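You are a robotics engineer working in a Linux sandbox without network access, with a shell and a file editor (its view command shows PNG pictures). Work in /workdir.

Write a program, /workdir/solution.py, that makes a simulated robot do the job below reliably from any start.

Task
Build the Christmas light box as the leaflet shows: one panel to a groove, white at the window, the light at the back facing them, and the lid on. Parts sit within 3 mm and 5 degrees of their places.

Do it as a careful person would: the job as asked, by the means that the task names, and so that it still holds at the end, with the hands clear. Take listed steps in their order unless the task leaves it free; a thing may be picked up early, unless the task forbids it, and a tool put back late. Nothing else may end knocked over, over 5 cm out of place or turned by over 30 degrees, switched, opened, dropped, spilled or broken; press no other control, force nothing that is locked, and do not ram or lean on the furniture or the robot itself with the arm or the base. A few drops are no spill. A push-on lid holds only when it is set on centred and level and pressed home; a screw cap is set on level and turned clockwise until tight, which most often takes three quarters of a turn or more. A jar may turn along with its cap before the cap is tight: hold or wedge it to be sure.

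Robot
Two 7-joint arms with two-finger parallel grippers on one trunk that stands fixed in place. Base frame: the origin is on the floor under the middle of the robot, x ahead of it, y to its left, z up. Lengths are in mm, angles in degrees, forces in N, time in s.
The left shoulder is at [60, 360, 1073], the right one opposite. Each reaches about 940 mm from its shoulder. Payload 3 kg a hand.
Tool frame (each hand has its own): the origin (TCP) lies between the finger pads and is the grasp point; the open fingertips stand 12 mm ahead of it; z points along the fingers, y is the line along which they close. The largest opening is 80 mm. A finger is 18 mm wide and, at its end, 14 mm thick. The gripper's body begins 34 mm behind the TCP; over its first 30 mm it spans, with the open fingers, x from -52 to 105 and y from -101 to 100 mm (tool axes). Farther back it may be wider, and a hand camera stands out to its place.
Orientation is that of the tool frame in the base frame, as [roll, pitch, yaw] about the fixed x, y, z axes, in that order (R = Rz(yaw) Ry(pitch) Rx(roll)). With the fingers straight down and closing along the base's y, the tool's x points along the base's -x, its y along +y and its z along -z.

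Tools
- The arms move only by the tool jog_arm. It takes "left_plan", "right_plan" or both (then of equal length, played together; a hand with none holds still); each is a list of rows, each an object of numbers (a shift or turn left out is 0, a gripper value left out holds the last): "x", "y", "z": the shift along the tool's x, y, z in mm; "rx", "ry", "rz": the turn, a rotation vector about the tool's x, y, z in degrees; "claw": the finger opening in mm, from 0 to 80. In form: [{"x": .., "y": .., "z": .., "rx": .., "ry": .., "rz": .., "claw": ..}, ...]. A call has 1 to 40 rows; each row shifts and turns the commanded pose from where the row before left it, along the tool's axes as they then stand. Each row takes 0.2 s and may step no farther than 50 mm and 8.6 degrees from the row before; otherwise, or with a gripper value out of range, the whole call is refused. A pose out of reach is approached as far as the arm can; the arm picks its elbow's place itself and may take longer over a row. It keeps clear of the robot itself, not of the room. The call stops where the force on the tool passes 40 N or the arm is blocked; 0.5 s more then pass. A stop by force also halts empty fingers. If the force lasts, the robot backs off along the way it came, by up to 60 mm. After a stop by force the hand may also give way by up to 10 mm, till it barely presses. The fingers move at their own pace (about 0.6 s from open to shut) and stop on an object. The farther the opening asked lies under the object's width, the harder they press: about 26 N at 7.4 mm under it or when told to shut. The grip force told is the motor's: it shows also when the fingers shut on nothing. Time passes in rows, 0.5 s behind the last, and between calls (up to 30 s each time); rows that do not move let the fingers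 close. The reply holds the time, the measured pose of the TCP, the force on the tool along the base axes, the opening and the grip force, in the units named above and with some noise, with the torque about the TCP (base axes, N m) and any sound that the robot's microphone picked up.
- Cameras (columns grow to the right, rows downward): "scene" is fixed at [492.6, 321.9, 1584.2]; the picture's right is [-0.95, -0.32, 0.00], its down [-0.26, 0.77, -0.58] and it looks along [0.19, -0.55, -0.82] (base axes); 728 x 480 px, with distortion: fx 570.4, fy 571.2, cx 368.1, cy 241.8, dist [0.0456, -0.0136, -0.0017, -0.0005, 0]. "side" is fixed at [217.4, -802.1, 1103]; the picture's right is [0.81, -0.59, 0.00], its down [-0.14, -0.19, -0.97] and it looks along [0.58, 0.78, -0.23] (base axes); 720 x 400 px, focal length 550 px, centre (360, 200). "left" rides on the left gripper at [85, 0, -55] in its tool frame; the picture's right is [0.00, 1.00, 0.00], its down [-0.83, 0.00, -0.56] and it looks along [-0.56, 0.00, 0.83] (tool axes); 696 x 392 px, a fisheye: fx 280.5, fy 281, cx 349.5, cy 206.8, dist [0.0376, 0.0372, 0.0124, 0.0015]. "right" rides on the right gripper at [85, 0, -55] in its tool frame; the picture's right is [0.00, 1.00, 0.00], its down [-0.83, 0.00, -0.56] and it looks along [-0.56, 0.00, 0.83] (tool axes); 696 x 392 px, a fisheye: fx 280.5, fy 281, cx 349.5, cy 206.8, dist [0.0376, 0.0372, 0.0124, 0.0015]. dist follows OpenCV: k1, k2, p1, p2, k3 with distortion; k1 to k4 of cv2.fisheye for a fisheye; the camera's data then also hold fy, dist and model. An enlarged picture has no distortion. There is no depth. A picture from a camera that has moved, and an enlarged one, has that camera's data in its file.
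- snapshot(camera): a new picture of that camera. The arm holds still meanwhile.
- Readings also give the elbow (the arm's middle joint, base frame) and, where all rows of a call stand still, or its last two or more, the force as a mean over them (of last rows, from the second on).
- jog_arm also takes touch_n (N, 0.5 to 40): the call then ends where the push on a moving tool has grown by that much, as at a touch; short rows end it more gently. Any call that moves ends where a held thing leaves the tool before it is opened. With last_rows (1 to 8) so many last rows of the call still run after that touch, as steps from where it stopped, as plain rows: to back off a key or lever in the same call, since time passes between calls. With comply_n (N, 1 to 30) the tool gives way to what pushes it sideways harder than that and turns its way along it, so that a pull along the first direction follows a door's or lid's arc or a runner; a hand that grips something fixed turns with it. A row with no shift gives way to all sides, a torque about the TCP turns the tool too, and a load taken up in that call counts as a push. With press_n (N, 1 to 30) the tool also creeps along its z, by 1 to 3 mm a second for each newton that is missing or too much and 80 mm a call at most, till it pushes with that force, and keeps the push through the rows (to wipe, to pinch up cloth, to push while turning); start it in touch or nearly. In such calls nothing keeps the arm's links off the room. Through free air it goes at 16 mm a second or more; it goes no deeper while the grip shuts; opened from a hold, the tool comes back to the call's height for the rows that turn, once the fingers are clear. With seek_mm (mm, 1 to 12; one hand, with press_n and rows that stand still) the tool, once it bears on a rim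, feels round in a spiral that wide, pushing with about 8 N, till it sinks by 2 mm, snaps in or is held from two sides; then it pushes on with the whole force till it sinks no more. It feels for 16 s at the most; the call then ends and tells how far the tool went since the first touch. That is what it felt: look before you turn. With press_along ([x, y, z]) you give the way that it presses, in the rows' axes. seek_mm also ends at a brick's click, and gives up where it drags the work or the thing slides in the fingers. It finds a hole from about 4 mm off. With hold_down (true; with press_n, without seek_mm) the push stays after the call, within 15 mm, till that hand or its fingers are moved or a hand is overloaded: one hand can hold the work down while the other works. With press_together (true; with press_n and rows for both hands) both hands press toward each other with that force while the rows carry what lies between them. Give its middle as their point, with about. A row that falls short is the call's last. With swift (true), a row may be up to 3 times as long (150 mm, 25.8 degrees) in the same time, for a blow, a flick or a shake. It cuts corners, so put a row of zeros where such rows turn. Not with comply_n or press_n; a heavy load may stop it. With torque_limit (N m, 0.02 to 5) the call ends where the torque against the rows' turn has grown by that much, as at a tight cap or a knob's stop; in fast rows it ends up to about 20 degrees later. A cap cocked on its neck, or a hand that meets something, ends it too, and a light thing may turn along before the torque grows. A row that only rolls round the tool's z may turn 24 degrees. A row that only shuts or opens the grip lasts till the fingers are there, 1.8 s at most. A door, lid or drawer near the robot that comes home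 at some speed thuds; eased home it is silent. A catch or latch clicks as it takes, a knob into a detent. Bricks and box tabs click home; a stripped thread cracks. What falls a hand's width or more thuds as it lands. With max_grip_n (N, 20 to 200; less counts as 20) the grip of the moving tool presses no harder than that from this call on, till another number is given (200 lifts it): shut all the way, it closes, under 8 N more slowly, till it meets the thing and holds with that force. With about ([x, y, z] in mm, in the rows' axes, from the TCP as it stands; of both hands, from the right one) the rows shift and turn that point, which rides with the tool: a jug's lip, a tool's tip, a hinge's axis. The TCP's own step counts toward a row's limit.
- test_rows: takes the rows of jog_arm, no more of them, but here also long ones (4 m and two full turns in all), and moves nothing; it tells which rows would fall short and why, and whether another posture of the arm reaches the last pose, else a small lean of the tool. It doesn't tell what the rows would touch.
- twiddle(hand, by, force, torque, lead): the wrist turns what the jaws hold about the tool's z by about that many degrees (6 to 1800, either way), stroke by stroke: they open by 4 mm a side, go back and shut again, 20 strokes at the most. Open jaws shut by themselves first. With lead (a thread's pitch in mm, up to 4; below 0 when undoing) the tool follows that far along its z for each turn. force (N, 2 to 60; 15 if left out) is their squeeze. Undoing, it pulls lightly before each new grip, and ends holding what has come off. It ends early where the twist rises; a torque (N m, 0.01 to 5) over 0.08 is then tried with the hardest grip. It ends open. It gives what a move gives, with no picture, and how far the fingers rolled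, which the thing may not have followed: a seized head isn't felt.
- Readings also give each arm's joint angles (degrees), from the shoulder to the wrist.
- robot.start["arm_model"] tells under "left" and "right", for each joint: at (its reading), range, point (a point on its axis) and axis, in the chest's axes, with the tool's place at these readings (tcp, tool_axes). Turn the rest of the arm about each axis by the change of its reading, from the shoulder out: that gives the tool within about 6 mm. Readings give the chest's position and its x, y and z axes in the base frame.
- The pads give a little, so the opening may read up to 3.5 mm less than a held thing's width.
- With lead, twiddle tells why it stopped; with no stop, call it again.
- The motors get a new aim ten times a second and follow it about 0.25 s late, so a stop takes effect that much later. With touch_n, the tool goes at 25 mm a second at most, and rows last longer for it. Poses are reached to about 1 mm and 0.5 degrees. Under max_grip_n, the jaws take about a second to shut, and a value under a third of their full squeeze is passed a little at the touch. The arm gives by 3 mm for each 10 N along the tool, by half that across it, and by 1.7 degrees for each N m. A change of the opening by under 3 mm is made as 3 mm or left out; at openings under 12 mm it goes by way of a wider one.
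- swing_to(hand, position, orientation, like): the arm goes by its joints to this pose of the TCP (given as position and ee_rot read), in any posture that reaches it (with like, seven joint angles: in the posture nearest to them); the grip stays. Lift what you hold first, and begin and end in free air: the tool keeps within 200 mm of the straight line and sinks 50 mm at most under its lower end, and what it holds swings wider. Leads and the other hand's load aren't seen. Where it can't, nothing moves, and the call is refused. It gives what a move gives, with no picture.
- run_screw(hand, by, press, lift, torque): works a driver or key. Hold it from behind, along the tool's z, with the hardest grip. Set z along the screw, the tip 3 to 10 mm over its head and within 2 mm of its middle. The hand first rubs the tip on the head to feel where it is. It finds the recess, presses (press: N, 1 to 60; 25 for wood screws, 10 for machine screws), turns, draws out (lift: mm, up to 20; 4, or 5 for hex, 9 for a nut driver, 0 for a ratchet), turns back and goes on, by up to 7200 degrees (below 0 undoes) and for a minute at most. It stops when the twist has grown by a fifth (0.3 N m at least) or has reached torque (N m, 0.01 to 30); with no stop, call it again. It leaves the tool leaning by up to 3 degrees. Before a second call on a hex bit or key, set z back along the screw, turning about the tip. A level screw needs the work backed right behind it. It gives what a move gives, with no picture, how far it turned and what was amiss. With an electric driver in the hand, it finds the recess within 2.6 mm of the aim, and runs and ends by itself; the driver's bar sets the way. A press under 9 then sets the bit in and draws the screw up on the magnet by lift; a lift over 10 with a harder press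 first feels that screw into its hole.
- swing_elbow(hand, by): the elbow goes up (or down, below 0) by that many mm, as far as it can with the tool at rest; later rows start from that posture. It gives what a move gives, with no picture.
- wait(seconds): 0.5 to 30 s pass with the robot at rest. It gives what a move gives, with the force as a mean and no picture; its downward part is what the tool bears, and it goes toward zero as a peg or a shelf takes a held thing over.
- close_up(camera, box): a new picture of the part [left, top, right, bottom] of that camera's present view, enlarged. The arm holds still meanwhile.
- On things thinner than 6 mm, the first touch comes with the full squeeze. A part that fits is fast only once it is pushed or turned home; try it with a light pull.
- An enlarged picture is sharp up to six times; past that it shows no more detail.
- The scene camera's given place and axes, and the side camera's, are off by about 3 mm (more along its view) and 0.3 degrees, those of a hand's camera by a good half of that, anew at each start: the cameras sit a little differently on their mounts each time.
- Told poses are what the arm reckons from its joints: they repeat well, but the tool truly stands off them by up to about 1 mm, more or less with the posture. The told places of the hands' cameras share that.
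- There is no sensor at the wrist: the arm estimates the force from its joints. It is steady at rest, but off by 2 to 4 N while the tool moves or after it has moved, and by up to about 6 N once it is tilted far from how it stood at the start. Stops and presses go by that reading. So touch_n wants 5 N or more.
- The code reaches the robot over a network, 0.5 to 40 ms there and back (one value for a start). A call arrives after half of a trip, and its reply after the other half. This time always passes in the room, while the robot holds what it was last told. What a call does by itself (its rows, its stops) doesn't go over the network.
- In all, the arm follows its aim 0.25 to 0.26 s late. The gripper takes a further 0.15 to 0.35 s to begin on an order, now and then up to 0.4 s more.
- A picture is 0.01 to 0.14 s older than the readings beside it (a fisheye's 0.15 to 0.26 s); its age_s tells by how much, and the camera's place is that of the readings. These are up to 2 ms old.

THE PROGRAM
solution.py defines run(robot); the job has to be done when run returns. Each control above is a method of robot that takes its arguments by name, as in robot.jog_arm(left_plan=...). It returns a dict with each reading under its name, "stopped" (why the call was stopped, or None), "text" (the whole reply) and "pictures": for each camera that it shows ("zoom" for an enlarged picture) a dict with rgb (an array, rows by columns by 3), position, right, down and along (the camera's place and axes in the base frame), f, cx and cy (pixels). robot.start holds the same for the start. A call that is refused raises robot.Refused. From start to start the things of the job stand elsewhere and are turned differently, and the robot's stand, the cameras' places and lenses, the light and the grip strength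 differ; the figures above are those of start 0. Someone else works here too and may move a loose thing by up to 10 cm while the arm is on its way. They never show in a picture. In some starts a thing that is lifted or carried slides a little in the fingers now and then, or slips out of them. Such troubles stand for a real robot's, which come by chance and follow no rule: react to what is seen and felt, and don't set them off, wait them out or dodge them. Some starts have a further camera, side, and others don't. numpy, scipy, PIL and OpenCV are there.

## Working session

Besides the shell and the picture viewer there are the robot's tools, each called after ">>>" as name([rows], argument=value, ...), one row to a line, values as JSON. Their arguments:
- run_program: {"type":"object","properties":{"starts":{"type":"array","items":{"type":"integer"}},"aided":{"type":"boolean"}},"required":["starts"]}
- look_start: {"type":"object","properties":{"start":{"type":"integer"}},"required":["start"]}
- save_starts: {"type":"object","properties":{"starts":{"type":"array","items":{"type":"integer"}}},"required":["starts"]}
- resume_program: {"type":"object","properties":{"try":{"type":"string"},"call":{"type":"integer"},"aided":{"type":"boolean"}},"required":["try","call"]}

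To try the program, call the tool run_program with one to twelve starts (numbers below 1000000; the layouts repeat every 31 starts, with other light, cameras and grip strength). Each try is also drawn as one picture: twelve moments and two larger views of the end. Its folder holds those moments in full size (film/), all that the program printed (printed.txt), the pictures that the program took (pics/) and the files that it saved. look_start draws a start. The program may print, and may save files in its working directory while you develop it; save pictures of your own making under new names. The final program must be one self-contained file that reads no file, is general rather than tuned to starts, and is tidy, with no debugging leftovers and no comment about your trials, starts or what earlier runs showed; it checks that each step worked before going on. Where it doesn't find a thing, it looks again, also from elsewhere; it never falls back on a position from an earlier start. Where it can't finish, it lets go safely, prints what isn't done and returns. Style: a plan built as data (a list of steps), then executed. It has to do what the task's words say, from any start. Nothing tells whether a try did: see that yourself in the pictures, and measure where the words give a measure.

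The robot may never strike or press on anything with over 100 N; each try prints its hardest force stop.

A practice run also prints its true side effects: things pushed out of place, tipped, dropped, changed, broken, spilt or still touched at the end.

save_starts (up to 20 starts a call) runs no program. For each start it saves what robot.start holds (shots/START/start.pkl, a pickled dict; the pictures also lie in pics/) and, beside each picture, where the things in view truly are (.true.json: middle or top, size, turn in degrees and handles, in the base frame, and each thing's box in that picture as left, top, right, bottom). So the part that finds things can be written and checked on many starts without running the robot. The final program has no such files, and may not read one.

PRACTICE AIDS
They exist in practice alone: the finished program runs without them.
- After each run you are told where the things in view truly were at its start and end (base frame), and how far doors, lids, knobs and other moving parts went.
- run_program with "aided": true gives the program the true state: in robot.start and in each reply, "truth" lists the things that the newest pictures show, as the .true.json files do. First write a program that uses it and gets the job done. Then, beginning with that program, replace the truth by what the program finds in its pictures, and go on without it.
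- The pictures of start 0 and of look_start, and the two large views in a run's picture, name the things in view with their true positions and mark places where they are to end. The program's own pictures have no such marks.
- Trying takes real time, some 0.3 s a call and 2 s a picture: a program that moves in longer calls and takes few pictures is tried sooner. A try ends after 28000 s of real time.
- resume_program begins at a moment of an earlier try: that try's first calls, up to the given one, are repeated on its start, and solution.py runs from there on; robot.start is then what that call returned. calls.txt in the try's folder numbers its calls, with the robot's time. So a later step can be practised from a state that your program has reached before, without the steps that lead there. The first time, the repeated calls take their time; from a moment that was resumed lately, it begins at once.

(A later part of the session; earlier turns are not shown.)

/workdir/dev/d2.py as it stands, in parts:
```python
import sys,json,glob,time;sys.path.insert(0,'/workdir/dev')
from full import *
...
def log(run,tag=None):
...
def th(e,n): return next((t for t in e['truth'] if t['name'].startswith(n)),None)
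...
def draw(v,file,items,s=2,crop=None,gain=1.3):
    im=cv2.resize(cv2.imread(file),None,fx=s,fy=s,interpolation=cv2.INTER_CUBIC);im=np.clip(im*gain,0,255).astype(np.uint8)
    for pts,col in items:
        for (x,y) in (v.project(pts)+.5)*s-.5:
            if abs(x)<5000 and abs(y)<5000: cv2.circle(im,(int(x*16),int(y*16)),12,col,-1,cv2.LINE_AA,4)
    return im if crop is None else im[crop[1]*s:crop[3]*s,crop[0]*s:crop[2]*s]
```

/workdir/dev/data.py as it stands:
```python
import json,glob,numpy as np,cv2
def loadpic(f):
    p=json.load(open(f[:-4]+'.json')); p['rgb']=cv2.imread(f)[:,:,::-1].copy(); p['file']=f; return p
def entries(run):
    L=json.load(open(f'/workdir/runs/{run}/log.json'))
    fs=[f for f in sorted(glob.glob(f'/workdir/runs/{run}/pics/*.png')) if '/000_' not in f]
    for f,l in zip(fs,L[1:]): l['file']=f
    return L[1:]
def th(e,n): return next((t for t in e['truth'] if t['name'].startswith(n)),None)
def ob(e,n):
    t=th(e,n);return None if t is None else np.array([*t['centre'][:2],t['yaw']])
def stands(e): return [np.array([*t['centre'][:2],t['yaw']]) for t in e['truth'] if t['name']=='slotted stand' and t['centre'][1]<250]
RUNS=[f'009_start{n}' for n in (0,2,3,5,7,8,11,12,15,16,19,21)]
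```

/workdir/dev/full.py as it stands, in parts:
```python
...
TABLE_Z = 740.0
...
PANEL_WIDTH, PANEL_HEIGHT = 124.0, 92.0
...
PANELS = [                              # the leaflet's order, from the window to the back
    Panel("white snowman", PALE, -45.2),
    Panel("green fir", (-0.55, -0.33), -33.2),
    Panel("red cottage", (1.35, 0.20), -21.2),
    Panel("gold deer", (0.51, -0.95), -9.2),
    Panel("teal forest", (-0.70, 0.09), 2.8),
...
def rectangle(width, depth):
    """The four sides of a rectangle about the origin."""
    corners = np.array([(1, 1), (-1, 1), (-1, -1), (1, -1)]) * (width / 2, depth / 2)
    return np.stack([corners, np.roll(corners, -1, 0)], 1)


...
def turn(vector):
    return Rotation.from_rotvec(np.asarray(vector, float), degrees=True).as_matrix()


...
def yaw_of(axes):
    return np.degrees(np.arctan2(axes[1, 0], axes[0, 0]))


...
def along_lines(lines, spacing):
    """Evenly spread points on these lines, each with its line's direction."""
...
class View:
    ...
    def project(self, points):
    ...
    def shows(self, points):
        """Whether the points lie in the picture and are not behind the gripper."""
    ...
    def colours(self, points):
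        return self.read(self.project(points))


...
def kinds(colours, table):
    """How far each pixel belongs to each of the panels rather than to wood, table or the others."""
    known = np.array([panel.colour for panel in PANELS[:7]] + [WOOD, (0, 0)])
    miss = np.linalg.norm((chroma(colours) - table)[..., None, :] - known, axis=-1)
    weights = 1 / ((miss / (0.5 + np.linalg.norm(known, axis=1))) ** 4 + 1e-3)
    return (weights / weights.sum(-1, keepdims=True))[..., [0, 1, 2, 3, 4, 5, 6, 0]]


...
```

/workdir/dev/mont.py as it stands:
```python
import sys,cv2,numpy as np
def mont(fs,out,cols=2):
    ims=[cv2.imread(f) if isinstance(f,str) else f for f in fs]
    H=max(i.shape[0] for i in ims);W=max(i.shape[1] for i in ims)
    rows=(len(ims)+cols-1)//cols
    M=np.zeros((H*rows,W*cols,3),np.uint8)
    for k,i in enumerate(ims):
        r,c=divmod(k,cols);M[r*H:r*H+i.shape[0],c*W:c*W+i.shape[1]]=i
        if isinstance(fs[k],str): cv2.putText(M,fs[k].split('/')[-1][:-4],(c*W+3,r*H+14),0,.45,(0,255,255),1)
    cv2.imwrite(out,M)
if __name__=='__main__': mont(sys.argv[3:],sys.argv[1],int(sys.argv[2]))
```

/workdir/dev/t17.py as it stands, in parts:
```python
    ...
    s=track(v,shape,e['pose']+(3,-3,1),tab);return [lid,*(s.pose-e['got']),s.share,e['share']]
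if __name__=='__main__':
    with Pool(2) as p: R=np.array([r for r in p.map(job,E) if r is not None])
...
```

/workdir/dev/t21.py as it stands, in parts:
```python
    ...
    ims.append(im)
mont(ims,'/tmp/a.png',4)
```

>>> run_program(starts=[62,65,66,67,71,72], aided=true)

```text
start 62: the program ran to its end; ended at 165 s after 105 calls; force stops 0; side effects: none; picture: runs/015_start62/film.png
truly, at the start (base frame, mm): light box case middle [819.0, -153.0, 789.0], turned -130.0 degrees; white snowman panel middle [617.0, 61.0, 793.0], turned -100.0 degrees; green fir panel middle [714.0, -337.0, 793.0], turned -86.0 degrees; red cottage panel middle [582.0, -347.0, 793.0], turned -86.0 degrees; gold deer panel middle [747.0, 38.0, 793.0], turned -100.0 degrees; teal forest panel middle [682.0, 49.0, 793.0], turned -100.0 degrees; purple mountain panel middle [648.0, -342.0, 793.0], turned -86.0 degrees; blue sky panel middle [812.0, 27.0, 793.0], turned -100.0 degrees; light panel middle [782.0, -333.0, 793.0], turned -86.0 degrees; red light box lid middle [631.0, -170.0, 757.0], turned -85.0 degrees; model lamp post middle [675.0, 230.0, 775.0], turned -90.0 degrees; tiny present middle [610.0, 230.0, 754.0], turned -90.0 degrees; slotted stand middle [717.0, 43.0, 750.0], turned -100.0 degrees; gold tree middle [745.0, 230.0, 777.0], turned -90.0 degrees; battery tea light middle [610.0, 300.0, 760.0], turned -90.0 degrees; snowman figure middle [680.0, 305.0, 770.0], turned -90.0 degrees
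truly, at the end (base frame, mm): light box case middle [819.0, -153.0, 789.0], turned -130.0 degrees; white snowman panel middle [785.0, -124.0, 791.0], turned -130.0 degrees; green fir panel middle [790.0, -136.0, 868.0], turned -130.0 degrees; red cottage panel middle [582.0, -347.0, 793.0], turned -86.0 degrees; gold deer panel middle [708.0, 30.0, 793.0], turned -100.0 degrees; teal forest panel middle [644.0, 42.0, 793.0], turned -100.0 degrees; purple mountain panel middle [648.0, -342.0, 793.0], turned -86.0 degrees; blue sky panel middle [773.0, 19.0, 793.0], turned -100.0 degrees; light panel middle [782.0, -333.0, 793.0], turned -86.0 degrees; red light box lid middle [631.0, -170.0, 757.0], turned -85.0 degrees; light box leaflet middle [1020.0, -183.0, 873.0], turned -90.0 degrees; slotted stand middle [679.0, 35.0, 750.0], turned -100.0 degrees; slotted stand middle [683.0, -340.0, 750.0], turned -86.0 degrees; red roof middle [840.0, 215.0, 774.0], turned -90.0 degrees; gold tree middle [745.0, 230.0, 777.0], turned -90.0 degrees; model lamp post middle [675.0, 230.0, 775.0], turned -90.0 degrees

start 65: the program crashed; ended at 30 s after 18 calls; force stops 0; side effects: none; picture: runs/015_start65/film.png
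truly, at the start (base frame, mm): light box case middle [800.0, -165.0, 789.0], turned -90.0 degrees; white snowman panel middle [589.0, 16.0, 793.0], turned -96.0 degrees; green fir panel middle [753.0, -368.0, 793.0], turned -93.0 degrees; red cottage panel middle [621.0, -361.0, 793.0], turned -93.0 degrees; gold deer panel middle [720.0, 2.0, 793.0], turned -96.0 degrees; teal forest panel middle [654.0, 9.0, 793.0], turned -96.0 degrees; purple mountain panel middle [687.0, -365.0, 793.0], turned -93.0 degrees; blue sky panel middle [785.0, -5.0, 793.0], turned -96.0 degrees; light panel middle [822.0, -372.0, 793.0], turned -93.0 degrees; red light box lid middle [640.0, -177.0, 757.0], turned 18.0 degrees; slotted stand middle [690.0, 5.0, 750.0], turned -96.0 degrees; model lamp post middle [675.0, 230.0, 775.0], turned -90.0 degrees; gold tree middle [745.0, 230.0, 777.0], turned -90.0 degrees; slotted stand middle [723.0, -367.0, 750.0], turned -93.0 degrees; tiny present middle [610.0, 230.0, 754.0], turned -90.0 degrees; red roof middle [840.0, 215.0, 774.0], turned -90.0 degrees
truly, at the end (base frame, mm): light box case middle [801.0, -221.0, 789.0], turned -89.0 degrees; white snowman panel middle [589.0, 16.0, 793.0], turned -96.0 degrees; green fir panel middle [753.0, -368.0, 793.0], turned -93.0 degrees; red cottage panel middle [621.0, -361.0, 793.0], turned -93.0 degrees; gold deer panel middle [720.0, 2.0, 793.0], turned -96.0 degrees; teal forest panel middle [654.0, 9.0, 793.0], turned -96.0 degrees; purple mountain panel middle [687.0, -365.0, 793.0], turned -93.0 degrees; blue sky panel middle [785.0, -5.0, 793.0], turned -96.0 degrees; light panel middle [822.0, -372.0, 793.0], turned -93.0 degrees; red light box lid middle [640.0,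 -177.0, 757.0], turned 18.0 degrees; slotted stand middle [690.0, 5.0, 750.0], turned -96.0 degrees; slotted stand middle [723.0, -367.0, 750.0], turned -93.0 degrees; light box leaflet middle [999.0, -138.0, 873.0], turned -84.0 degrees; red roof middle [840.0, 215.0, 774.0], turned -90.0 degrees; gold tree middle [745.0, 230.0, 777.0], turned -90.0 degrees; model lamp post middle [675.0, 230.0, 775.0], turned -90.0 degrees
Traceback (most recent call last):
  File "solution.py", line 1115, in run
    try: _run(_Robot(robot)); _note('END')
         ~~~~^^^^^^^^^^^^^^^
  File "solution.py", line 1124, in _drop_run
    job.park_left_hand(); job.find_parts(); job.bring_case_in_reach()
                                            ~~~~~~~~~~~~~~~~~~~~~~~^^
  File "solution.py", line 821, in bring_case_in_reach
    self.slide(self.case, plan)
    ~~~~~~~~~~^^^^^^^^^^^^^^^^^
  File "solution.py", line 786, in slide
    self.take_hold(thing, grip)
    ~~~~~~~~~~~~~~^^^^^^^^^^^^^
  File "solution.py", line 771, in take_hold
    self.sight(thing)
    ~~~~~~~~~~^^^^^^^
  File "solution.py", line 753, in sight
    raise Setback(f"the {thing.name} is not where it was")
<run_path>.Setback: the case is not where it was

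start 66: the program ran to its end; ended at 458 s after 299 calls; force stops 0; side effects: none; picture: runs/015_start66/film.png
truly, at the start (base frame, mm): light box case middle [796.0, -161.0, 789.0], turned -94.0 degrees; white snowman panel middle [626.0, 2.0, 793.0], turned -71.0 degrees; green fir panel middle [801.0, -328.0, 793.0], turned -92.0 degrees; red cottage panel middle [670.0, -323.0, 793.0], turned -92.0 degrees; gold deer panel middle [750.0, 45.0, 793.0], turned -71.0 degrees; teal forest panel middle [688.0, 23.0, 793.0], turned -71.0 degrees; purple mountain panel middle [736.0, -326.0, 793.0], turned -92.0 degrees; blue sky panel middle [812.0, 67.0, 793.0], turned -71.0 degrees; light panel middle [870.0, -330.0, 793.0], turned -92.0 degrees; red light box lid middle [640.0, -165.0, 757.0], turned -90.0 degrees; low wall middle [707.0, 675.0, 774.0], turned -90.0 degrees; slotted stand middle [771.0, -327.0, 750.0], turned -92.0 degrees
truly, at the end (base frame, mm): light box case middle [794.0, -161.0, 789.0], turned -94.0 degrees; white snowman panel middle [749.0, -158.0, 791.0], turned -94.0 degrees; green fir panel middle [761.0, -159.0, 791.0], turned -94.0 degrees; red cottage panel middle [626.0, -288.0, 761.0], turned -93.0 degrees; gold deer panel middle [785.0, -160.0, 791.0], turned -94.0 degrees; teal forest panel middle [797.0, -161.0, 791.0], turned -94.0 degrees; purple mountain panel middle [809.0, -167.0, 870.0], turned -94.0 degrees; blue sky panel middle [739.0, 43.0, 793.0], turned -70.0 degrees; light panel middle [850.0, -329.0, 793.0], turned -91.0 degrees; red light box lid middle [640.0, -165.0, 757.0], turned -90.0 degrees; light box leaflet middle [1012.0, -175.0, 873.0], turned -89.0 degrees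; slotted stand middle [750.0, -326.0, 750.0], turned -91.0 degrees; slotted stand middle [649.0, 12.0, 750.0], turned -70.0 degrees; low wall middle [707.0, 675.0, 774.0], turned -90.0 degrees; red roof middle [840.0, 215.0, 774.0], turned -90.0 degrees

start 67: the program ran to its end; ended at 410 s after 259 calls; force stops 0; side effects: lbox cottage on the floor; picture: runs/015_start67/film.png
truly, at the start (base frame, mm): light box case middle [799.0, -140.0, 789.0], turned 85.0 degrees; white snowman panel middle [648.0, 50.0, 793.0], turned -87.0 degrees; green fir panel middle [711.0, -305.0, 793.0], turned -86.0 degrees; red cottage panel middle [579.0, -314.0, 793.0], turned -86.0 degrees; gold deer panel middle [780.0, 56.0, 793.0], turned -87.0 degrees; teal forest panel middle [714.0, 53.0, 793.0], turned -87.0 degrees; purple mountain panel middle [645.0, -310.0, 793.0], turned -86.0 degrees; blue sky panel middle [846.0, 60.0, 793.0], turned -87.0 degrees; light panel middle [779.0, -301.0, 793.0], turned -86.0 degrees; red light box lid middle [633.0, -123.0, 757.0], turned -90.0 degrees; battery tea light middle [610.0, 350.0, 760.0], turned -90.0 degrees; slotted stand middle [681.0, -308.0, 750.0], turned -86.0 degrees; low wall middle [707.0, 725.0, 774.0], turned -90.0 degrees; snowman figure middle [680.0, 355.0, 770.0], turned -90.0 degrees; snowy base middle [755.0, 520.0, 749.0], turned -90.0 degrees; tiny present middle [610.0, 280.0, 754.0], turned -90.0 degrees
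truly, at the end (base frame, mm): light box case middle [761.0, -146.0, 789.0], turned 94.0 degrees; white snowman panel middle [806.0, -143.0, 791.0], turned 95.0 degrees; green fir panel middle [718.0, -304.0, 793.0], turned -86.0 degrees; red cottage panel middle [217.0, -313.0, 1.0], turned -91.0 degrees; gold deer panel middle [770.0, -146.0, 791.0], turned 94.0 degrees; teal forest panel middle [598.0, 29.0, 761.0], turned -87.0 degrees; purple mountain panel middle [653.0, -309.0, 793.0], turned -86.0 degrees; blue sky panel middle [773.0, 40.0, 793.0], turned -87.0 degrees; light panel middle [775.0, -301.0, 793.0], turned -86.0 degrees; red light box lid middle [633.0, -123.0, 757.0], turned -90.0 degrees; slotted stand middle [681.0, -308.0, 750.0], turned -86.0 degrees; light box leaflet middle [1012.0, -183.0, 873.0], turned -89.0 degrees; battery tea light middle [610.0, 350.0, 760.0], turned -90.0 degrees; low wall middle [707.0, 725.0, 774.0], turned -90.0 degrees; snowman figure middle [680.0, 355.0, 770.0], turned -90.0 degrees; slotted stand middle [675.0, 34.0, 750.0], turned -87.0 degrees

start 71: the program ran to its end; ended at 425 s after 282 calls; force stops 0; side effects: none; picture: runs/015_start71/film.png
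truly, at the start (base frame, mm): light box case middle [795.0, -169.0, 789.0], turned -89.0 degrees; white snowman panel middle [575.0, 3.0, 793.0], turned -93.0 degrees; green fir panel middle [722.0, -371.0, 793.0], turned -103.0 degrees; red cottage panel middle [593.0, -340.0, 793.0], turned -103.0 degrees; gold deer panel middle [707.0, -4.0, 793.0], turned -93.0 degrees; teal forest panel middle [641.0, 0.0, 793.0], turned -93.0 degrees; purple mountain panel middle [658.0, -356.0, 793.0], turned -103.0 degrees; blue sky panel middle [772.0, -7.0, 793.0], turned -93.0 degrees; light panel middle [788.0, -387.0, 793.0], turned -103.0 degrees; red light box lid middle [634.0, -173.0, 757.0], turned -93.0 degrees; slotted stand middle [676.0, -2.0, 750.0], turned -93.0 degrees; tiny present middle [610.0, 230.0, 754.0], turned -90.0 degrees; model lamp post middle [675.0, 230.0, 775.0], turned -90.0 degrees; battery tea light middle [610.0, 300.0, 760.0], turned -90.0 degrees; gold tree middle [745.0, 230.0, 777.0], turned -90.0 degrees; snowman figure middle [680.0, 305.0, 770.0], turned -90.0 degrees
truly, at the end (base frame, mm): light box case middle [793.0, -169.0, 789.0], turned -88.0 degrees; white snowman panel middle [748.0, -170.0, 791.0], turned -88.0 degrees; green fir panel middle [761.0, -169.0, 791.0], turned -88.0 degrees; red cottage panel middle [773.0, -170.0, 791.0], turned -88.0 degrees; gold deer panel middle [710.0, -15.0, 761.0], turned 174.0 degrees; teal forest panel middle [796.0, -169.0, 791.0], turned -88.0 degrees; purple mountain panel middle [660.0, -356.0, 793.0], turned -103.0 degrees; blue sky panel middle [812.0, -156.0, 857.0], turned -89.0 degrees; light panel middle [789.0, -387.0, 793.0], turned -103.0 degrees; red light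 box lid middle [634.0, -173.0, 757.0], turned -93.0 degrees; light box leaflet middle [986.0, -226.0, 873.0], turned -94.0 degrees; slotted stand middle [678.0, -2.0, 750.0], turned -93.0 degrees; slotted stand middle [692.0, -364.0, 750.0], turned -103.0 degrees; red roof middle [840.0, 215.0, 774.0], turned -90.0 degrees; gold tree middle [745.0, 230.0, 777.0], turned -90.0 degrees; low wall middle [707.0, 675.0, 774.0], turned -90.0 degrees

start 72: the program ran to its end; ended at 448 s after 292 calls; force stops 0; side effects: none; picture: runs/015_start72/film.png
truly, at the start (base frame, mm): light box case middle [795.0, -157.0, 789.0], turned -84.0 degrees; white snowman panel middle [581.0, 23.0, 793.0], turned -90.0 degrees; green fir panel middle [709.0, -371.0, 793.0], turned -94.0 degrees; red cottage panel middle [577.0, -360.0, 793.0], turned -94.0 degrees; gold deer panel middle [713.0, 23.0, 793.0], turned -90.0 degrees; teal forest panel middle [647.0, 23.0, 793.0], turned -90.0 degrees; purple mountain panel middle [643.0, -365.0, 793.0], turned -94.0 degrees; blue sky panel middle [779.0, 24.0, 793.0], turned -90.0 degrees; light panel middle [777.0, -376.0, 793.0], turned -94.0 degrees; red light box lid middle [638.0, -179.0, 757.0], turned -97.0 degrees; tiny present middle [610.0, 230.0, 754.0], turned -90.0 degrees; slotted stand middle [683.0, 23.0, 750.0], turned -90.0 degrees
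truly, at the end (base frame, mm): light box case middle [790.0, -161.0, 789.0], turned -89.0 degrees; white snowman panel middle [745.0, -162.0, 791.0], turned -89.0 degrees; green fir panel middle [757.0, -162.0, 791.0], turned -89.0 degrees; red cottage panel middle [769.0, -161.0, 791.0], turned -89.0 degrees; gold deer panel middle [781.0, -161.0, 791.0], turned -89.0 degrees; teal forest panel middle [721.0, -93.0, 798.0], turned -89.0 degrees; purple mountain panel middle [804.0, -159.0, 853.0], turned -89.0 degrees; blue sky panel middle [766.0, 19.0, 793.0], turned -90.0 degrees; light panel middle [777.0, -376.0, 793.0], turned -94.0 degrees; red light box lid middle [638.0, -179.0, 757.0], turned -97.0 degrees; light box leaflet middle [1022.0, -173.0, 873.0], turned -90.0 degrees; slotted stand middle [671.0, 19.0, 750.0], turned -90.0 degrees; slotted stand middle [679.0, -368.0, 750.0], turned -94.0 degrees; red roof middle [840.0, 215.0, 774.0], turned -90.0 degrees; gold tree middle [745.0, 230.0, 777.0], turned -90.0 degrees; low wall middle [707.0, 675.0, 774.0], turned -90.0 degrees
```

```bash
cd /workdir; for f in runs/015_*/notes.txt; do echo $f $(grep -c "DROP.*high.*BACK" $f) back; grep "MISS\|gave up\|SETBACK" $f | cut -c1-150; done; python - <<'E'
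import glob,json
fs=[]
for r in sorted(glob.glob('/workdir/runs/015_*')):
    import sys;sys.path.insert(0,'/workdir/dev')
    from d2 import *
    L=log(r.split('/')[-1])
    for e in L:
        if e['tag']=='fallen':
            looks=[l for l in L if l['tag']=='look' and e['first']<l['call']<=e['call']]
            im=cv2.imread(looks[0]['file'])[:, 100:600];im=cv2.putText(im.copy(),r[-2:]+' '+e['name'],(5,20),0,.6,(0,255,255),2);fs.append(im)
mont(fs,'/tmp/a.png',4)
E
```

```text
runs/015_start62/notes.txt 4 back
 53    86 DROP white snowman case [ 781.4 -127.2  951. ] MISS [ 785. -124.  791.] 0 -130.00
 93   150 DROP green fir case [ 790.3 -135.6  949.7] MISS [ 790. -136.  868.] 14 -130.00
runs/015_start65/notes.txt 0 back
 18    30 SETBACK the case is not where it was
runs/015_start66/notes.txt 15 back
158   237 DROP red cottage carry [ 677.  -287.9  949.9] MISS [ 677. -289.  806.] 0 -92.00
247   378 DROP teal forest case [ 795.9 -163.1  949.6] MISS [ 797. -161.  791.] 0 -94.00
287   442 DROP purple mountain case [ 809.7 -165.   950.1] MISS [ 809. -167.  870.] 7 -94.00
runs/015_start67/notes.txt 11 back
 99   153 DROP green fir high [ 716.3 -306.3  934.9] MISS [ 679. -309.  786.] 52 -86.00
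120   182 DROP red cottage high [ 585.1 -315.1  929.6] MISS [ 217. -313.    1.] 90 -91.00
121   186 SETBACK the hand did not get to its place
121   186 gave up red cottage
190   299 DROP teal forest high [635.7  30.9 947. ] MISS [586.  28. 761.] 90 -87.00
207   326 SETBACK the fingers closed to 6.4 mm, not on the 2.0 mm expected
207   326 gave up purple mountain
236   376 SETBACK there is no room to slide the left stand
236   376 gave up blue sky
247   395 DROP light high [ 782.3 -300.8  946.9] MISS [ 775. -301.  793.] 7 -86.00
runs/015_start71/notes.txt 14 back
 44    76 DROP white snowman case [ 750.7 -176.7  948.9] MISS [ 751. -170.  791.] 0 -88.00
182   272 DROP gold deer carry [744.2 -78.9 950. ] MISS [697.  -6. 781.] 90 163.00
222   336 DROP teal forest case [ 797.3 -172.4  950.6] MISS [ 796. -169.  791.] 0 -88.00
240   360 SETBACK stopped in row 4 (right hand): the held thing left the tool; the commanded pose is now the measured one
240   360 gave up purple mountain
270   411 DROP blue sky carry [ 811.8 -132.3  949.7] MISS [ 812. -156.  857.] 46 -89.00
runs/015_start72/notes.txt 14 back
111   169 DROP green fir case [ 758.9 -163.1  950.3] MISS [ 758. -161.  791.] 0 -89.00
200   304 DROP gold deer case [ 780.9 -165.2  950. ] MISS [ 781. -161.  791.] 0 -89.00
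240   369 DROP teal forest carry [720.  -78.2 949.9] MISS [721. -93. 798.] 13 -89.00
280   433 DROP purple mountain case [ 804.8 -162.   951. ] MISS [ 804. -159.  853.] 33 -89.00
```

View /tmp/a.png

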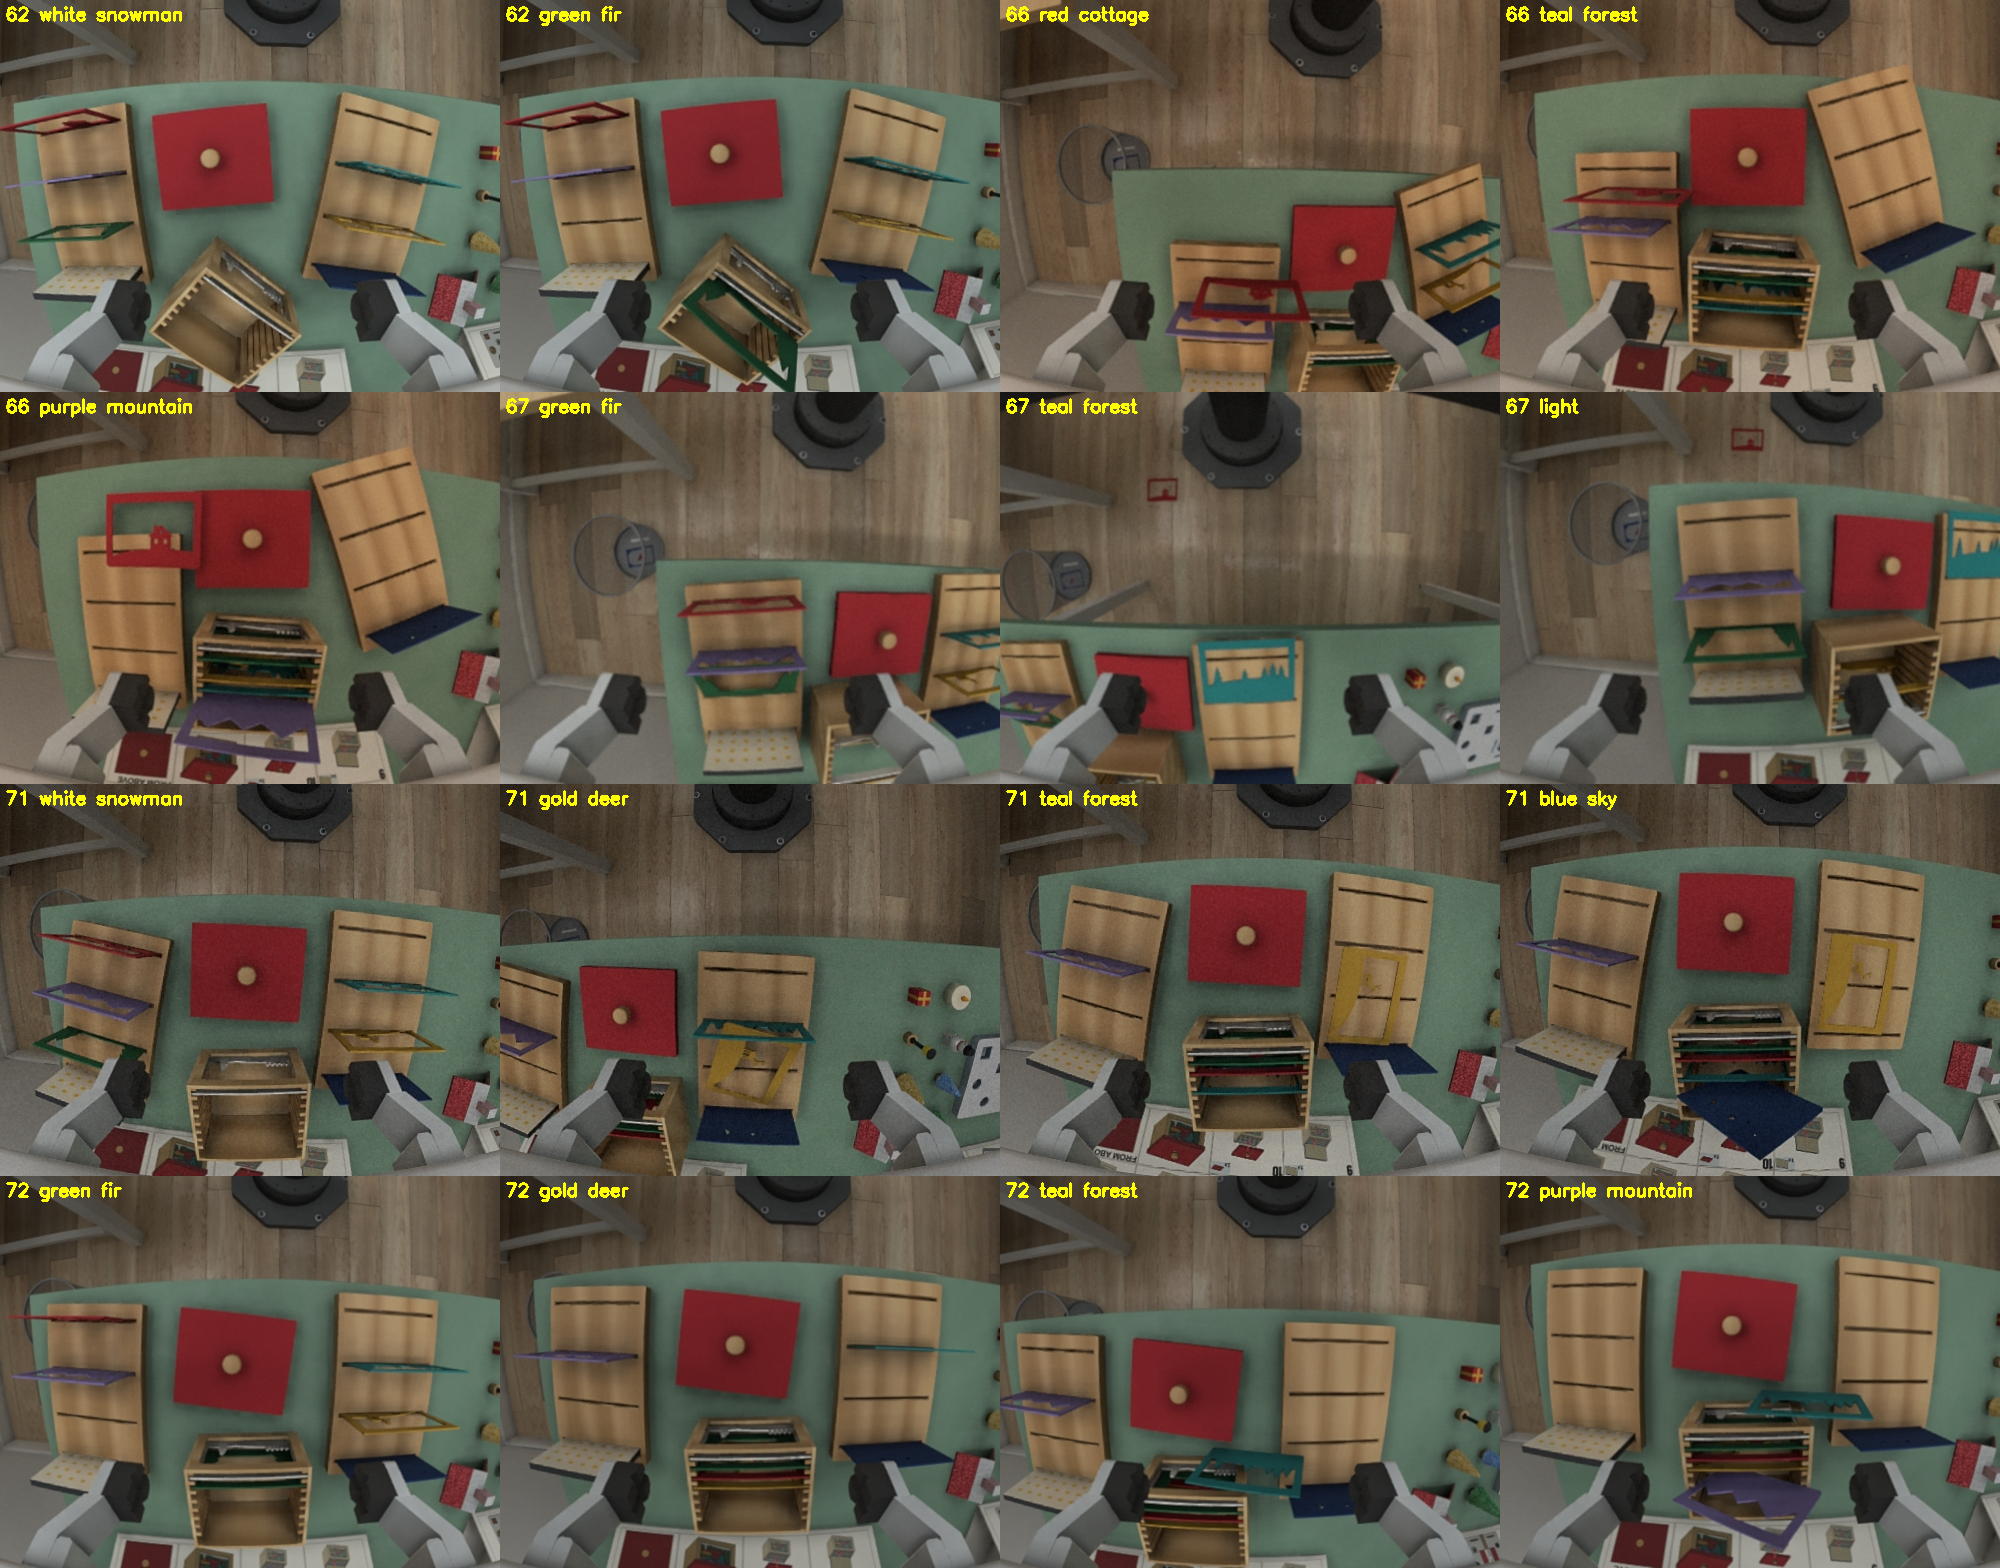

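```bash
cd /workdir; grep "track.*stand\|DROP\|held" runs/015_start67/notes.txt | cut -c1-150 | head -50; for f in runs/014_*/notes.txt runs/015_*/notes.txt; do python - $f <<'E'
import sys,re,numpy as np
np.set_printoptions(precision=1,suppress=True)
S=[];H=[]
for l in open(sys.argv[1]):
    g=[np.array(x.split(),float) for x in re.findall(r'\[([^\]]*)\]',l)] if ('track' in l or ' held ' in l) and 'err [' in l else None
    if g and 'stand' in l: S.append(g[2])
    if g and ' held ' in l: H.append(np.r_[g[0],g[1]])
if H: print(sys.argv[1][5:16],'stand err',np.median(S,0),'sd',np.std(S,0),'held',np.median(H,0))
E
done
```

```text
 25    36   track left stand [753.8  53.7 -87.6] moved [ 1.6  2.3 -0.1] err [ 3.8 -1.3 -0.6] dz 1.8 1.00
 32    47   track left stand [662.6  33.  -87.6] moved [ 5.4  1.6 -0.1] err [ 3.6 -0.  -0.6] dz 1.8 0.97
 34    49   track left stand [662.5  32.5 -87.6] moved [-0.1 -0.5 -0.1] err [ 3.5 -0.5 -0.6] dz 2.1 0.97
 41    61 DROP white snowman high [562.9  29.5 940.9] BACK [560.  28. 793.] 1 -88.00
 43    65   track left stand [663.5  31.9 -87.7] moved [ 1.  -0.6 -0. ] err [ 3.5 -1.1 -0.7] dz 2.1 0.95
 50    77 DROP white snowman high [563.9  27.3 924.8] BACK [562.  29. 793.] 0 -88.00
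 52    81   track left stand [664.3  32.  -87.8] moved [ 0.9  0.1 -0.1] err [ 3.3 -1.  -0.8] dz 1.9 0.95
 59    93 DROP white snowman high [564.4  28.5 942.7] BACK [560.  29. 793.] 3 -87.00
 61    97   track left stand [664.9  32.2 -87.8] moved [ 0.5  0.2 -0. ] err [ 3.9 -0.8 -0.8] dz 2.4 0.92
 69   109   held white slid [-0.3 -1.6 -1.8] [-0.1 -0.2  0.1] 0.91580385 err [-1.3 -0.6 -1.2] tilt 4.0/4
 73   111   held white slid [-0.2 -1.5 -1.8] [-0.1 -0.3  0. ] 0.9129878 err [-1.3 -0.2 -0.9] tilt 4.1/4
 83   125   track right stand [ 684.  -308.4  -86.5] moved [ 2.6  2.5 -0.3] err [ 3.  -0.4 -0.5] dz 1.9 0.98
 90   137 DROP green fir high [ 716.  -305.8  939.3] BACK [ 714. -306.  793.] 0 -86.00
 92   142   track right stand [ 683.7 -308.   -86.5] moved [-0.3  0.3  0. ] err [ 2.7 -0.  -0.5] dz 1.9 0.98
 99   153 DROP green fir high [ 716.3 -306.3  934.9] MISS [ 679. -309.  786.] 52 -86.00
113   171   track right stand [ 683.9 -308.9  -86.5] moved [ 0.2 -0.9 -0. ] err [ 2.9 -0.9 -0.5] dz 2.5 0.98
120   182 DROP red cottage high [ 585.1 -315.1  929.6] MISS [ 217. -313.    1.] 90 -91.00
125   194   track left stand [665.3  32.7 -87.8] moved [ 0.4  0.5 -0. ] err [ 4.3 -0.3 -0.8] dz 2.1 0.93
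132   205 DROP gold deer high [697.6  34.8 903.3] BACK [693.  34. 793.] 3 -87.00
134   210   track left stand [665.6  32.8 -87.7] moved [0.3 0.1 0.1] err [ 3.6 -0.2 -0.7] dz 1.8 0.93
141   222 DROP gold deer high [698.7  33.6 939.3] BACK [692.  34. 793.] 5 -87.00
143   226   track left stand [666.3  33.1 -87.7] moved [ 0.8  0.2 -0. ] err [ 3.3  0.1 -0.7] dz 1.8 0.94
150   238 DROP gold deer high [699.4  34.5 935.1] BACK [696.  34. 793.] 0 -87.00
152   242   track left stand [666.7  32.  -87.7] moved [ 0.4 -1.1  0. ] err [ 3.7 -1.  -0.7] dz 1.8 0.93
160   255   held gold  slid [ 0.3 -1.9 -2. ] [ 0.  -0.2  0.1] 0.9617868 err [-1.9 -0.5 -1.4] tilt 4.3/5
164   256   held gold  slid [ 0.6 -1.6 -1.7] [-0.  -0.5  0.1] 0.9578079 err [-1.9 -1.1 -1.1] tilt 4.6/4
174   271   track left stand [667.1  32.7 -87.8] moved [ 0.3  0.8 -0.1] err [ 3.1 -0.3 -0.8] dz 1.8 0.96
181   282 DROP teal forest high [634.2  32.3 944.1] BACK [632.  32. 793.] 2 -87.00
183   287   track left stand [667.7  32.6 -87.7] moved [ 0.7 -0.2  0. ] err [ 3.7 -0.4 -0.7] dz 2.0 0.97
190   299 DROP teal forest high [635.7  30.9 947. ] MISS [586.  28. 761.] 90 -87.00
204   317   track right stand [ 684.  -308.5  -86.4] moved [0.1 0.5 0.1] err [ 3.  -0.5 -0.4] dz 2.0 0.92
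211   332   track left stand [670.   33.  -87.8] moved [ 2.3  0.4 -0. ] err [ 5.  -1.  -0.8] dz -1.4 0.87
218   344 DROP blue sky high [769.1  37.3 919.2] BACK [772.  39. 793.] 5 -87.00
220   348   track left stand [673.8  34.5 -87.8] moved [ 3.8  1.5 -0.1] err [ 4.8  0.5 -0.8] dz 1.6 0.89
227   360 DROP blue sky high [772.3  38.9 916.6] BACK [766.  38. 793.] 6 -87.00
229   364   track left stand [675.7  34.9 -87.9] moved [ 1.9  0.5 -0.1] err [ 3.7  0.9 -0.9] dz -1.4 0.88
236   376 DROP blue sky high [774.8  37.5 950.2] BACK [773.  40. 793.] 2 -87.00
240   382   track right stand [ 683.5 -307.2  -86.4] moved [-0.5  1.3 -0. ] err [ 2.5  0.8 -0.4] dz 1.0 0.81
247   395 DROP light high [ 782.3 -300.8  946.9] MISS [ 775. -301.  793.] 7 -86.00
014_start2/ stand err [-0.9 -0.6  0.4] sd [0.3 0.3 0.2] held [ 0.3  2.2  2.1  0.2  0.5 -0.2]
014_start34 stand err [ 1.  -2.  -0.2] sd [0.4 0.6 0.1] held [-0.3 -0.9 -3.2  0.  -0.1  0. ]
014_start35 stand err [ 0.7 -1.  -0.1] sd [1.  0.4 0.2] held [-0.8 -0.3 -1.9  0.1 -0.2  0.1]
014_start36 stand err [ 0.2  0.1 -0.3] sd [0.5 0.3 0.1] held [-0.4 -0.3 -1.1  0.1 -0.2  0. ]
014_start40 stand err [-1.5 -0.3  0.4] sd [0.5 0.4 0.3] held [-0.5  1.9 -1.4  0.1 -0.3 -0.2]
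014_start41 stand err [-1.4 -0.3 -0.1] sd [0.3 0.4 0.2] held [ 0.   1.2 -1.  -0.1 -0.2  0.2]
014_start44 stand err [ 0.9  0.1 -0.3] sd [0.7 0.8 0.1] held [-0.1 -0.2  0.8  0.1 -0.1  0.1]
014_start45 stand err [ 1.2 -1.1 -0.2] sd [0.8 1.  0.1] held [-0.8 -1.5  1.2  0.1 -0.1  0. ]
014_start47 stand err [-0.3 -0.6 -0.5] sd [0.4 0.5 0.2] held [-0.8  0.6  0.3 -0.1 -0.1  0.2]
014_start49 stand err [ 2.1 -3.1 -0.4] sd [2.2 0.5 0.2] held [-0.4 -2.1 -2.3 -0.1  0.   0.1]
014_start51 stand err [ 1.8 -0.6 -0.3] sd [0.5 0.6 0.3] held [-0.4 -1.1  0.5 -0.1  0.   0. ]
014_start8/ stand err [-0.6 -0.1 -0.2] sd [0.6 1.1 0.4] held [ 0.   1.5 -3.2 -0.1 -0.2  0.2]
015_start66 stand err [-1.1  1.1 -0.5] sd [0.5 0.5 0.2] held [-0.5  1.1 -0.8  0.1 -0.4 -0.1]
015_start67 stand err [ 3.5 -0.4 -0.7] sd [0.6 0.6 0.1] held [ 0.  -1.6 -1.8 -0.1 -0.2  0.1]
015_start71 stand err [1.1 0.1 0.1] sd [0.5 0.3 0.4] held [-0.4 -1.6  1.4 -0.4 -0.1  0.1]
015_start72 stand err [-0.4 -0.3  0.1] sd [0.4 0.3 0.3] held [ 0.1 -0.6 -3.3 -0.3  0.1  0.1]
```

```bash
cd /workdir/dev; cat > loc.py <<'E'
from d2 import *
from scipy.ndimage import gaussian_filter

def colour_cloud(views, panel, table, corner, counts, step):
    grid = corner + step * np.moveaxis(np.indices(counts), 0, -1)
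    total, count = np.zeros(counts), np.zeros(counts)
    for view in views:
        mask = copy(view)
        mask.image = np.dstack([np.float32(kinds(view.image, table)[..., PANELS.index(panel)])] * 3)
        shown = view.shows(grid)
        total += mask.colours(grid)[..., 0] * shown
        count += shown
    return total / np.maximum(count, len(views) / 2)

def locate_panel(views, panel, table, last, axes, P=2):
    step, counts = 2.5, (140, 140, 80)
    corner = np.append(last[:2] - step * counts[0] / 2, TABLE_Z - 10)
    cloud = colour_cloud(views, panel, table, corner, counts, step) ** P
    rings = [along_lines(rectangle(PANEL_WIDTH + more, PANEL_HEIGHT + more), 9)[0] for more in (-8, 8)]
    window = np.array([(x, -29) for x in range(-36, 37, 9)])
    frame = panel not in PANELS[-2:]
    spots = np.insert(np.vstack([*rings, window]), 1, 0, axis=1)
    weights = np.concatenate([np.full(len(rings[0]), 1 / len(rings[0])), np.full(len(rings[1]), -1 / len(rings[1])), np.full(len(window), (-0.2 if frame else 0.1) / len(window))])
    def merit(field, middles, frames):
        points = middles[:, None] + spots @ frames.transpose(0, 2, 1)
        cells = np.clip((points - corner) / step + 0.5, 0, np.array(counts) - 1).astype(int)
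        return field[cells[..., 0], cells[..., 1], cells[..., 2]] @ weights
    rng = np.random.default_rng(0)
    N = 40000
    frames = Rotation.random(N, random_state=0).as_matrix()
    frames[::2] = axes @ turn(rng.normal(0, (25, 25, 10), (N // 2, 3)))
    chance = cloud.ravel() ** 2
    anchors = corner + step * np.column_stack(np.unravel_index(rng.choice(cloud.size, N, p=chance / chance.sum()), counts))
    middles = anchors - np.einsum("nij,nj->ni", frames, spots[rng.integers(len(rings[0]), size=N)])
    for blur, keep in ((1.5, 1500), (1.2, 400), (0.8, 60), (0.6, 10)):
        field = gaussian_filter(cloud, blur)
        scores = merit(field, middles, frames)
        best = scores.argsort()[-keep:]
        middles, frames, scores = middles[best], frames[best], scores[best]
        for k in range(40 if keep > 100 else 300):
            size = blur * 3 * rng.random((keep, 1))
            tried = middles + size * rng.normal(size=(keep, 3)), frames @ turn(size * rng.normal(size=(keep, 3)))
            new = merit(field, *tried)
            better = new > scores
            middles[better], frames[better], scores[better] = tried[0][better], tried[1][better], new[better]
    middle, frame = middles[scores.argmax()], frames[scores.argmax()]
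    twins = np.array([frame * signs for signs in ((1, 1, 1), (-1, -1, 1), (-1, 1, -1), (1, -1, -1))])
    liking = merit(field, np.tile(middle, (4, 1)), twins) + 0.01 * np.einsum("nij,ij->n", twins, axes)
    return middle, twins[liking.argmax()], scores.max()

def samples(pat):
    for r in sorted(glob.glob(f'/workdir/runs/{pat}')):
        L=log(r.split('/')[-1])
        for e in L:
            if e['tag']=='fallen':
                yield e,[l for l in L if l['tag']=='look' and e['first']<l['call']<=e['call']]
def job(a):
    e,looks=a;pn=next(p for p in PANELS if p.name==e['name']);t=th(e,pn.name+' panel');t0=time.time()
    V=[view(l) for l in looks];m,q,s=locate_panel(V,pn,e['table'],np.array(e['at']),np.array(e['q']))
    txt='%s %s err %s tilt %.0f/%s yaw %.0f/%s score %.2f %.1fs'%(e['run'][-2:],pn.name[:5],(m-t['centre'])@q,np.degrees(np.arccos(-q[2,2])),t['tilt'],yaw_of(q),t['yaw'],s,time.time()-t0)
    k=0;pts=m+np.insert(along_lines(np.vstack([rectangle(124,92),[[(-62,-36),(62,-36)]]]),4)[0],1,0,axis=1)@q.T
    c=V[k].project(m).astype(int);im=draw(V[k],looks[k]['file'],[(pts,(0,255,255))],s=2)
    im=cv2.copyMakeBorder(im,250,250,250,250,0)[c[1]*2+50:c[1]*2+450,c[0]*2:c[0]*2+500].copy();cv2.putText(im,txt[:8],(5,20),0,.6,(255,255,255),2)
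    return txt,im
if __name__=='__main__':
    from multiprocessing import Pool
    with Pool(2) as p: R=p.map(job,list(samples(sys.argv[1])))
    for t,_ in R: print(t)
    mont([r[1] for r in R],'/tmp/a.png',4)
E
OMP_NUM_THREADS=1 python loc.py '015_*'
```

```text
62 white err [ 147.5 -192.8  -62.6] tilt 36/0 yaw -107/-130.0 score 0.27 3.1s
62 green err [ 1.4  0.4 -0.3] tilt 13/14 yaw -130/-130.0 score 0.43 2.6s
66 red c err [-0.3  0.8 -5.6] tilt 0/0 yaw -92/-92.0 score 0.55 3.2s
66 teal  err [  1.1  44.3 -45.5] tilt 86/0 yaw -95/-94.0 score 0.19 2.7s
66 purpl err [-2.1 -0.3 -2.2] tilt 6/7 yaw -95/-94.0 score 0.60 2.6s
67 green err [ 3.  -1.   4.8] tilt 48/52 yaw -87/-86.0 score 0.49 2.8s
67 teal  err [ 1.4 -0.5  2.4] tilt 89/90 yaw -88/-87.0 score 0.81 2.8s
67 light err [-192.1  -93.3 -148.8] tilt 64/7 yaw -94/-86.0 score 0.40 2.9s
71 white err [ 216.1 -107.2 -122.4] tilt 52/0 yaw -88/-88.0 score 0.25 2.8s
71 gold  err [-0.7 -1.1  1.8] tilt 90/90 yaw 163/163.0 score 0.79 2.7s
71 teal  err [  2.4  35.2 -56.7] tilt 68/0 yaw -90/-88.0 score 0.20 2.7s
71 blue  err [ 3.1 -2.4  1.3] tilt 45/46 yaw -90/-89.0 score 0.71 2.7s
72 green err [-0.5  0.8 -3.2] tilt 0/0 yaw -88/-89.0 score 0.18 2.8s
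72 gold  err [ -0.3  41.8 -44.8] tilt 85/0 yaw -90/-89.0 score 0.26 2.7s
72 teal  err [-1.6  1.1 -4. ] tilt 12/13 yaw -90/-89.0 score 0.51 2.7s
72 purpl err [-0.7 -0.7 -1.9] tilt 34/33 yaw -90/-89.0 score 0.68 2.7s
```

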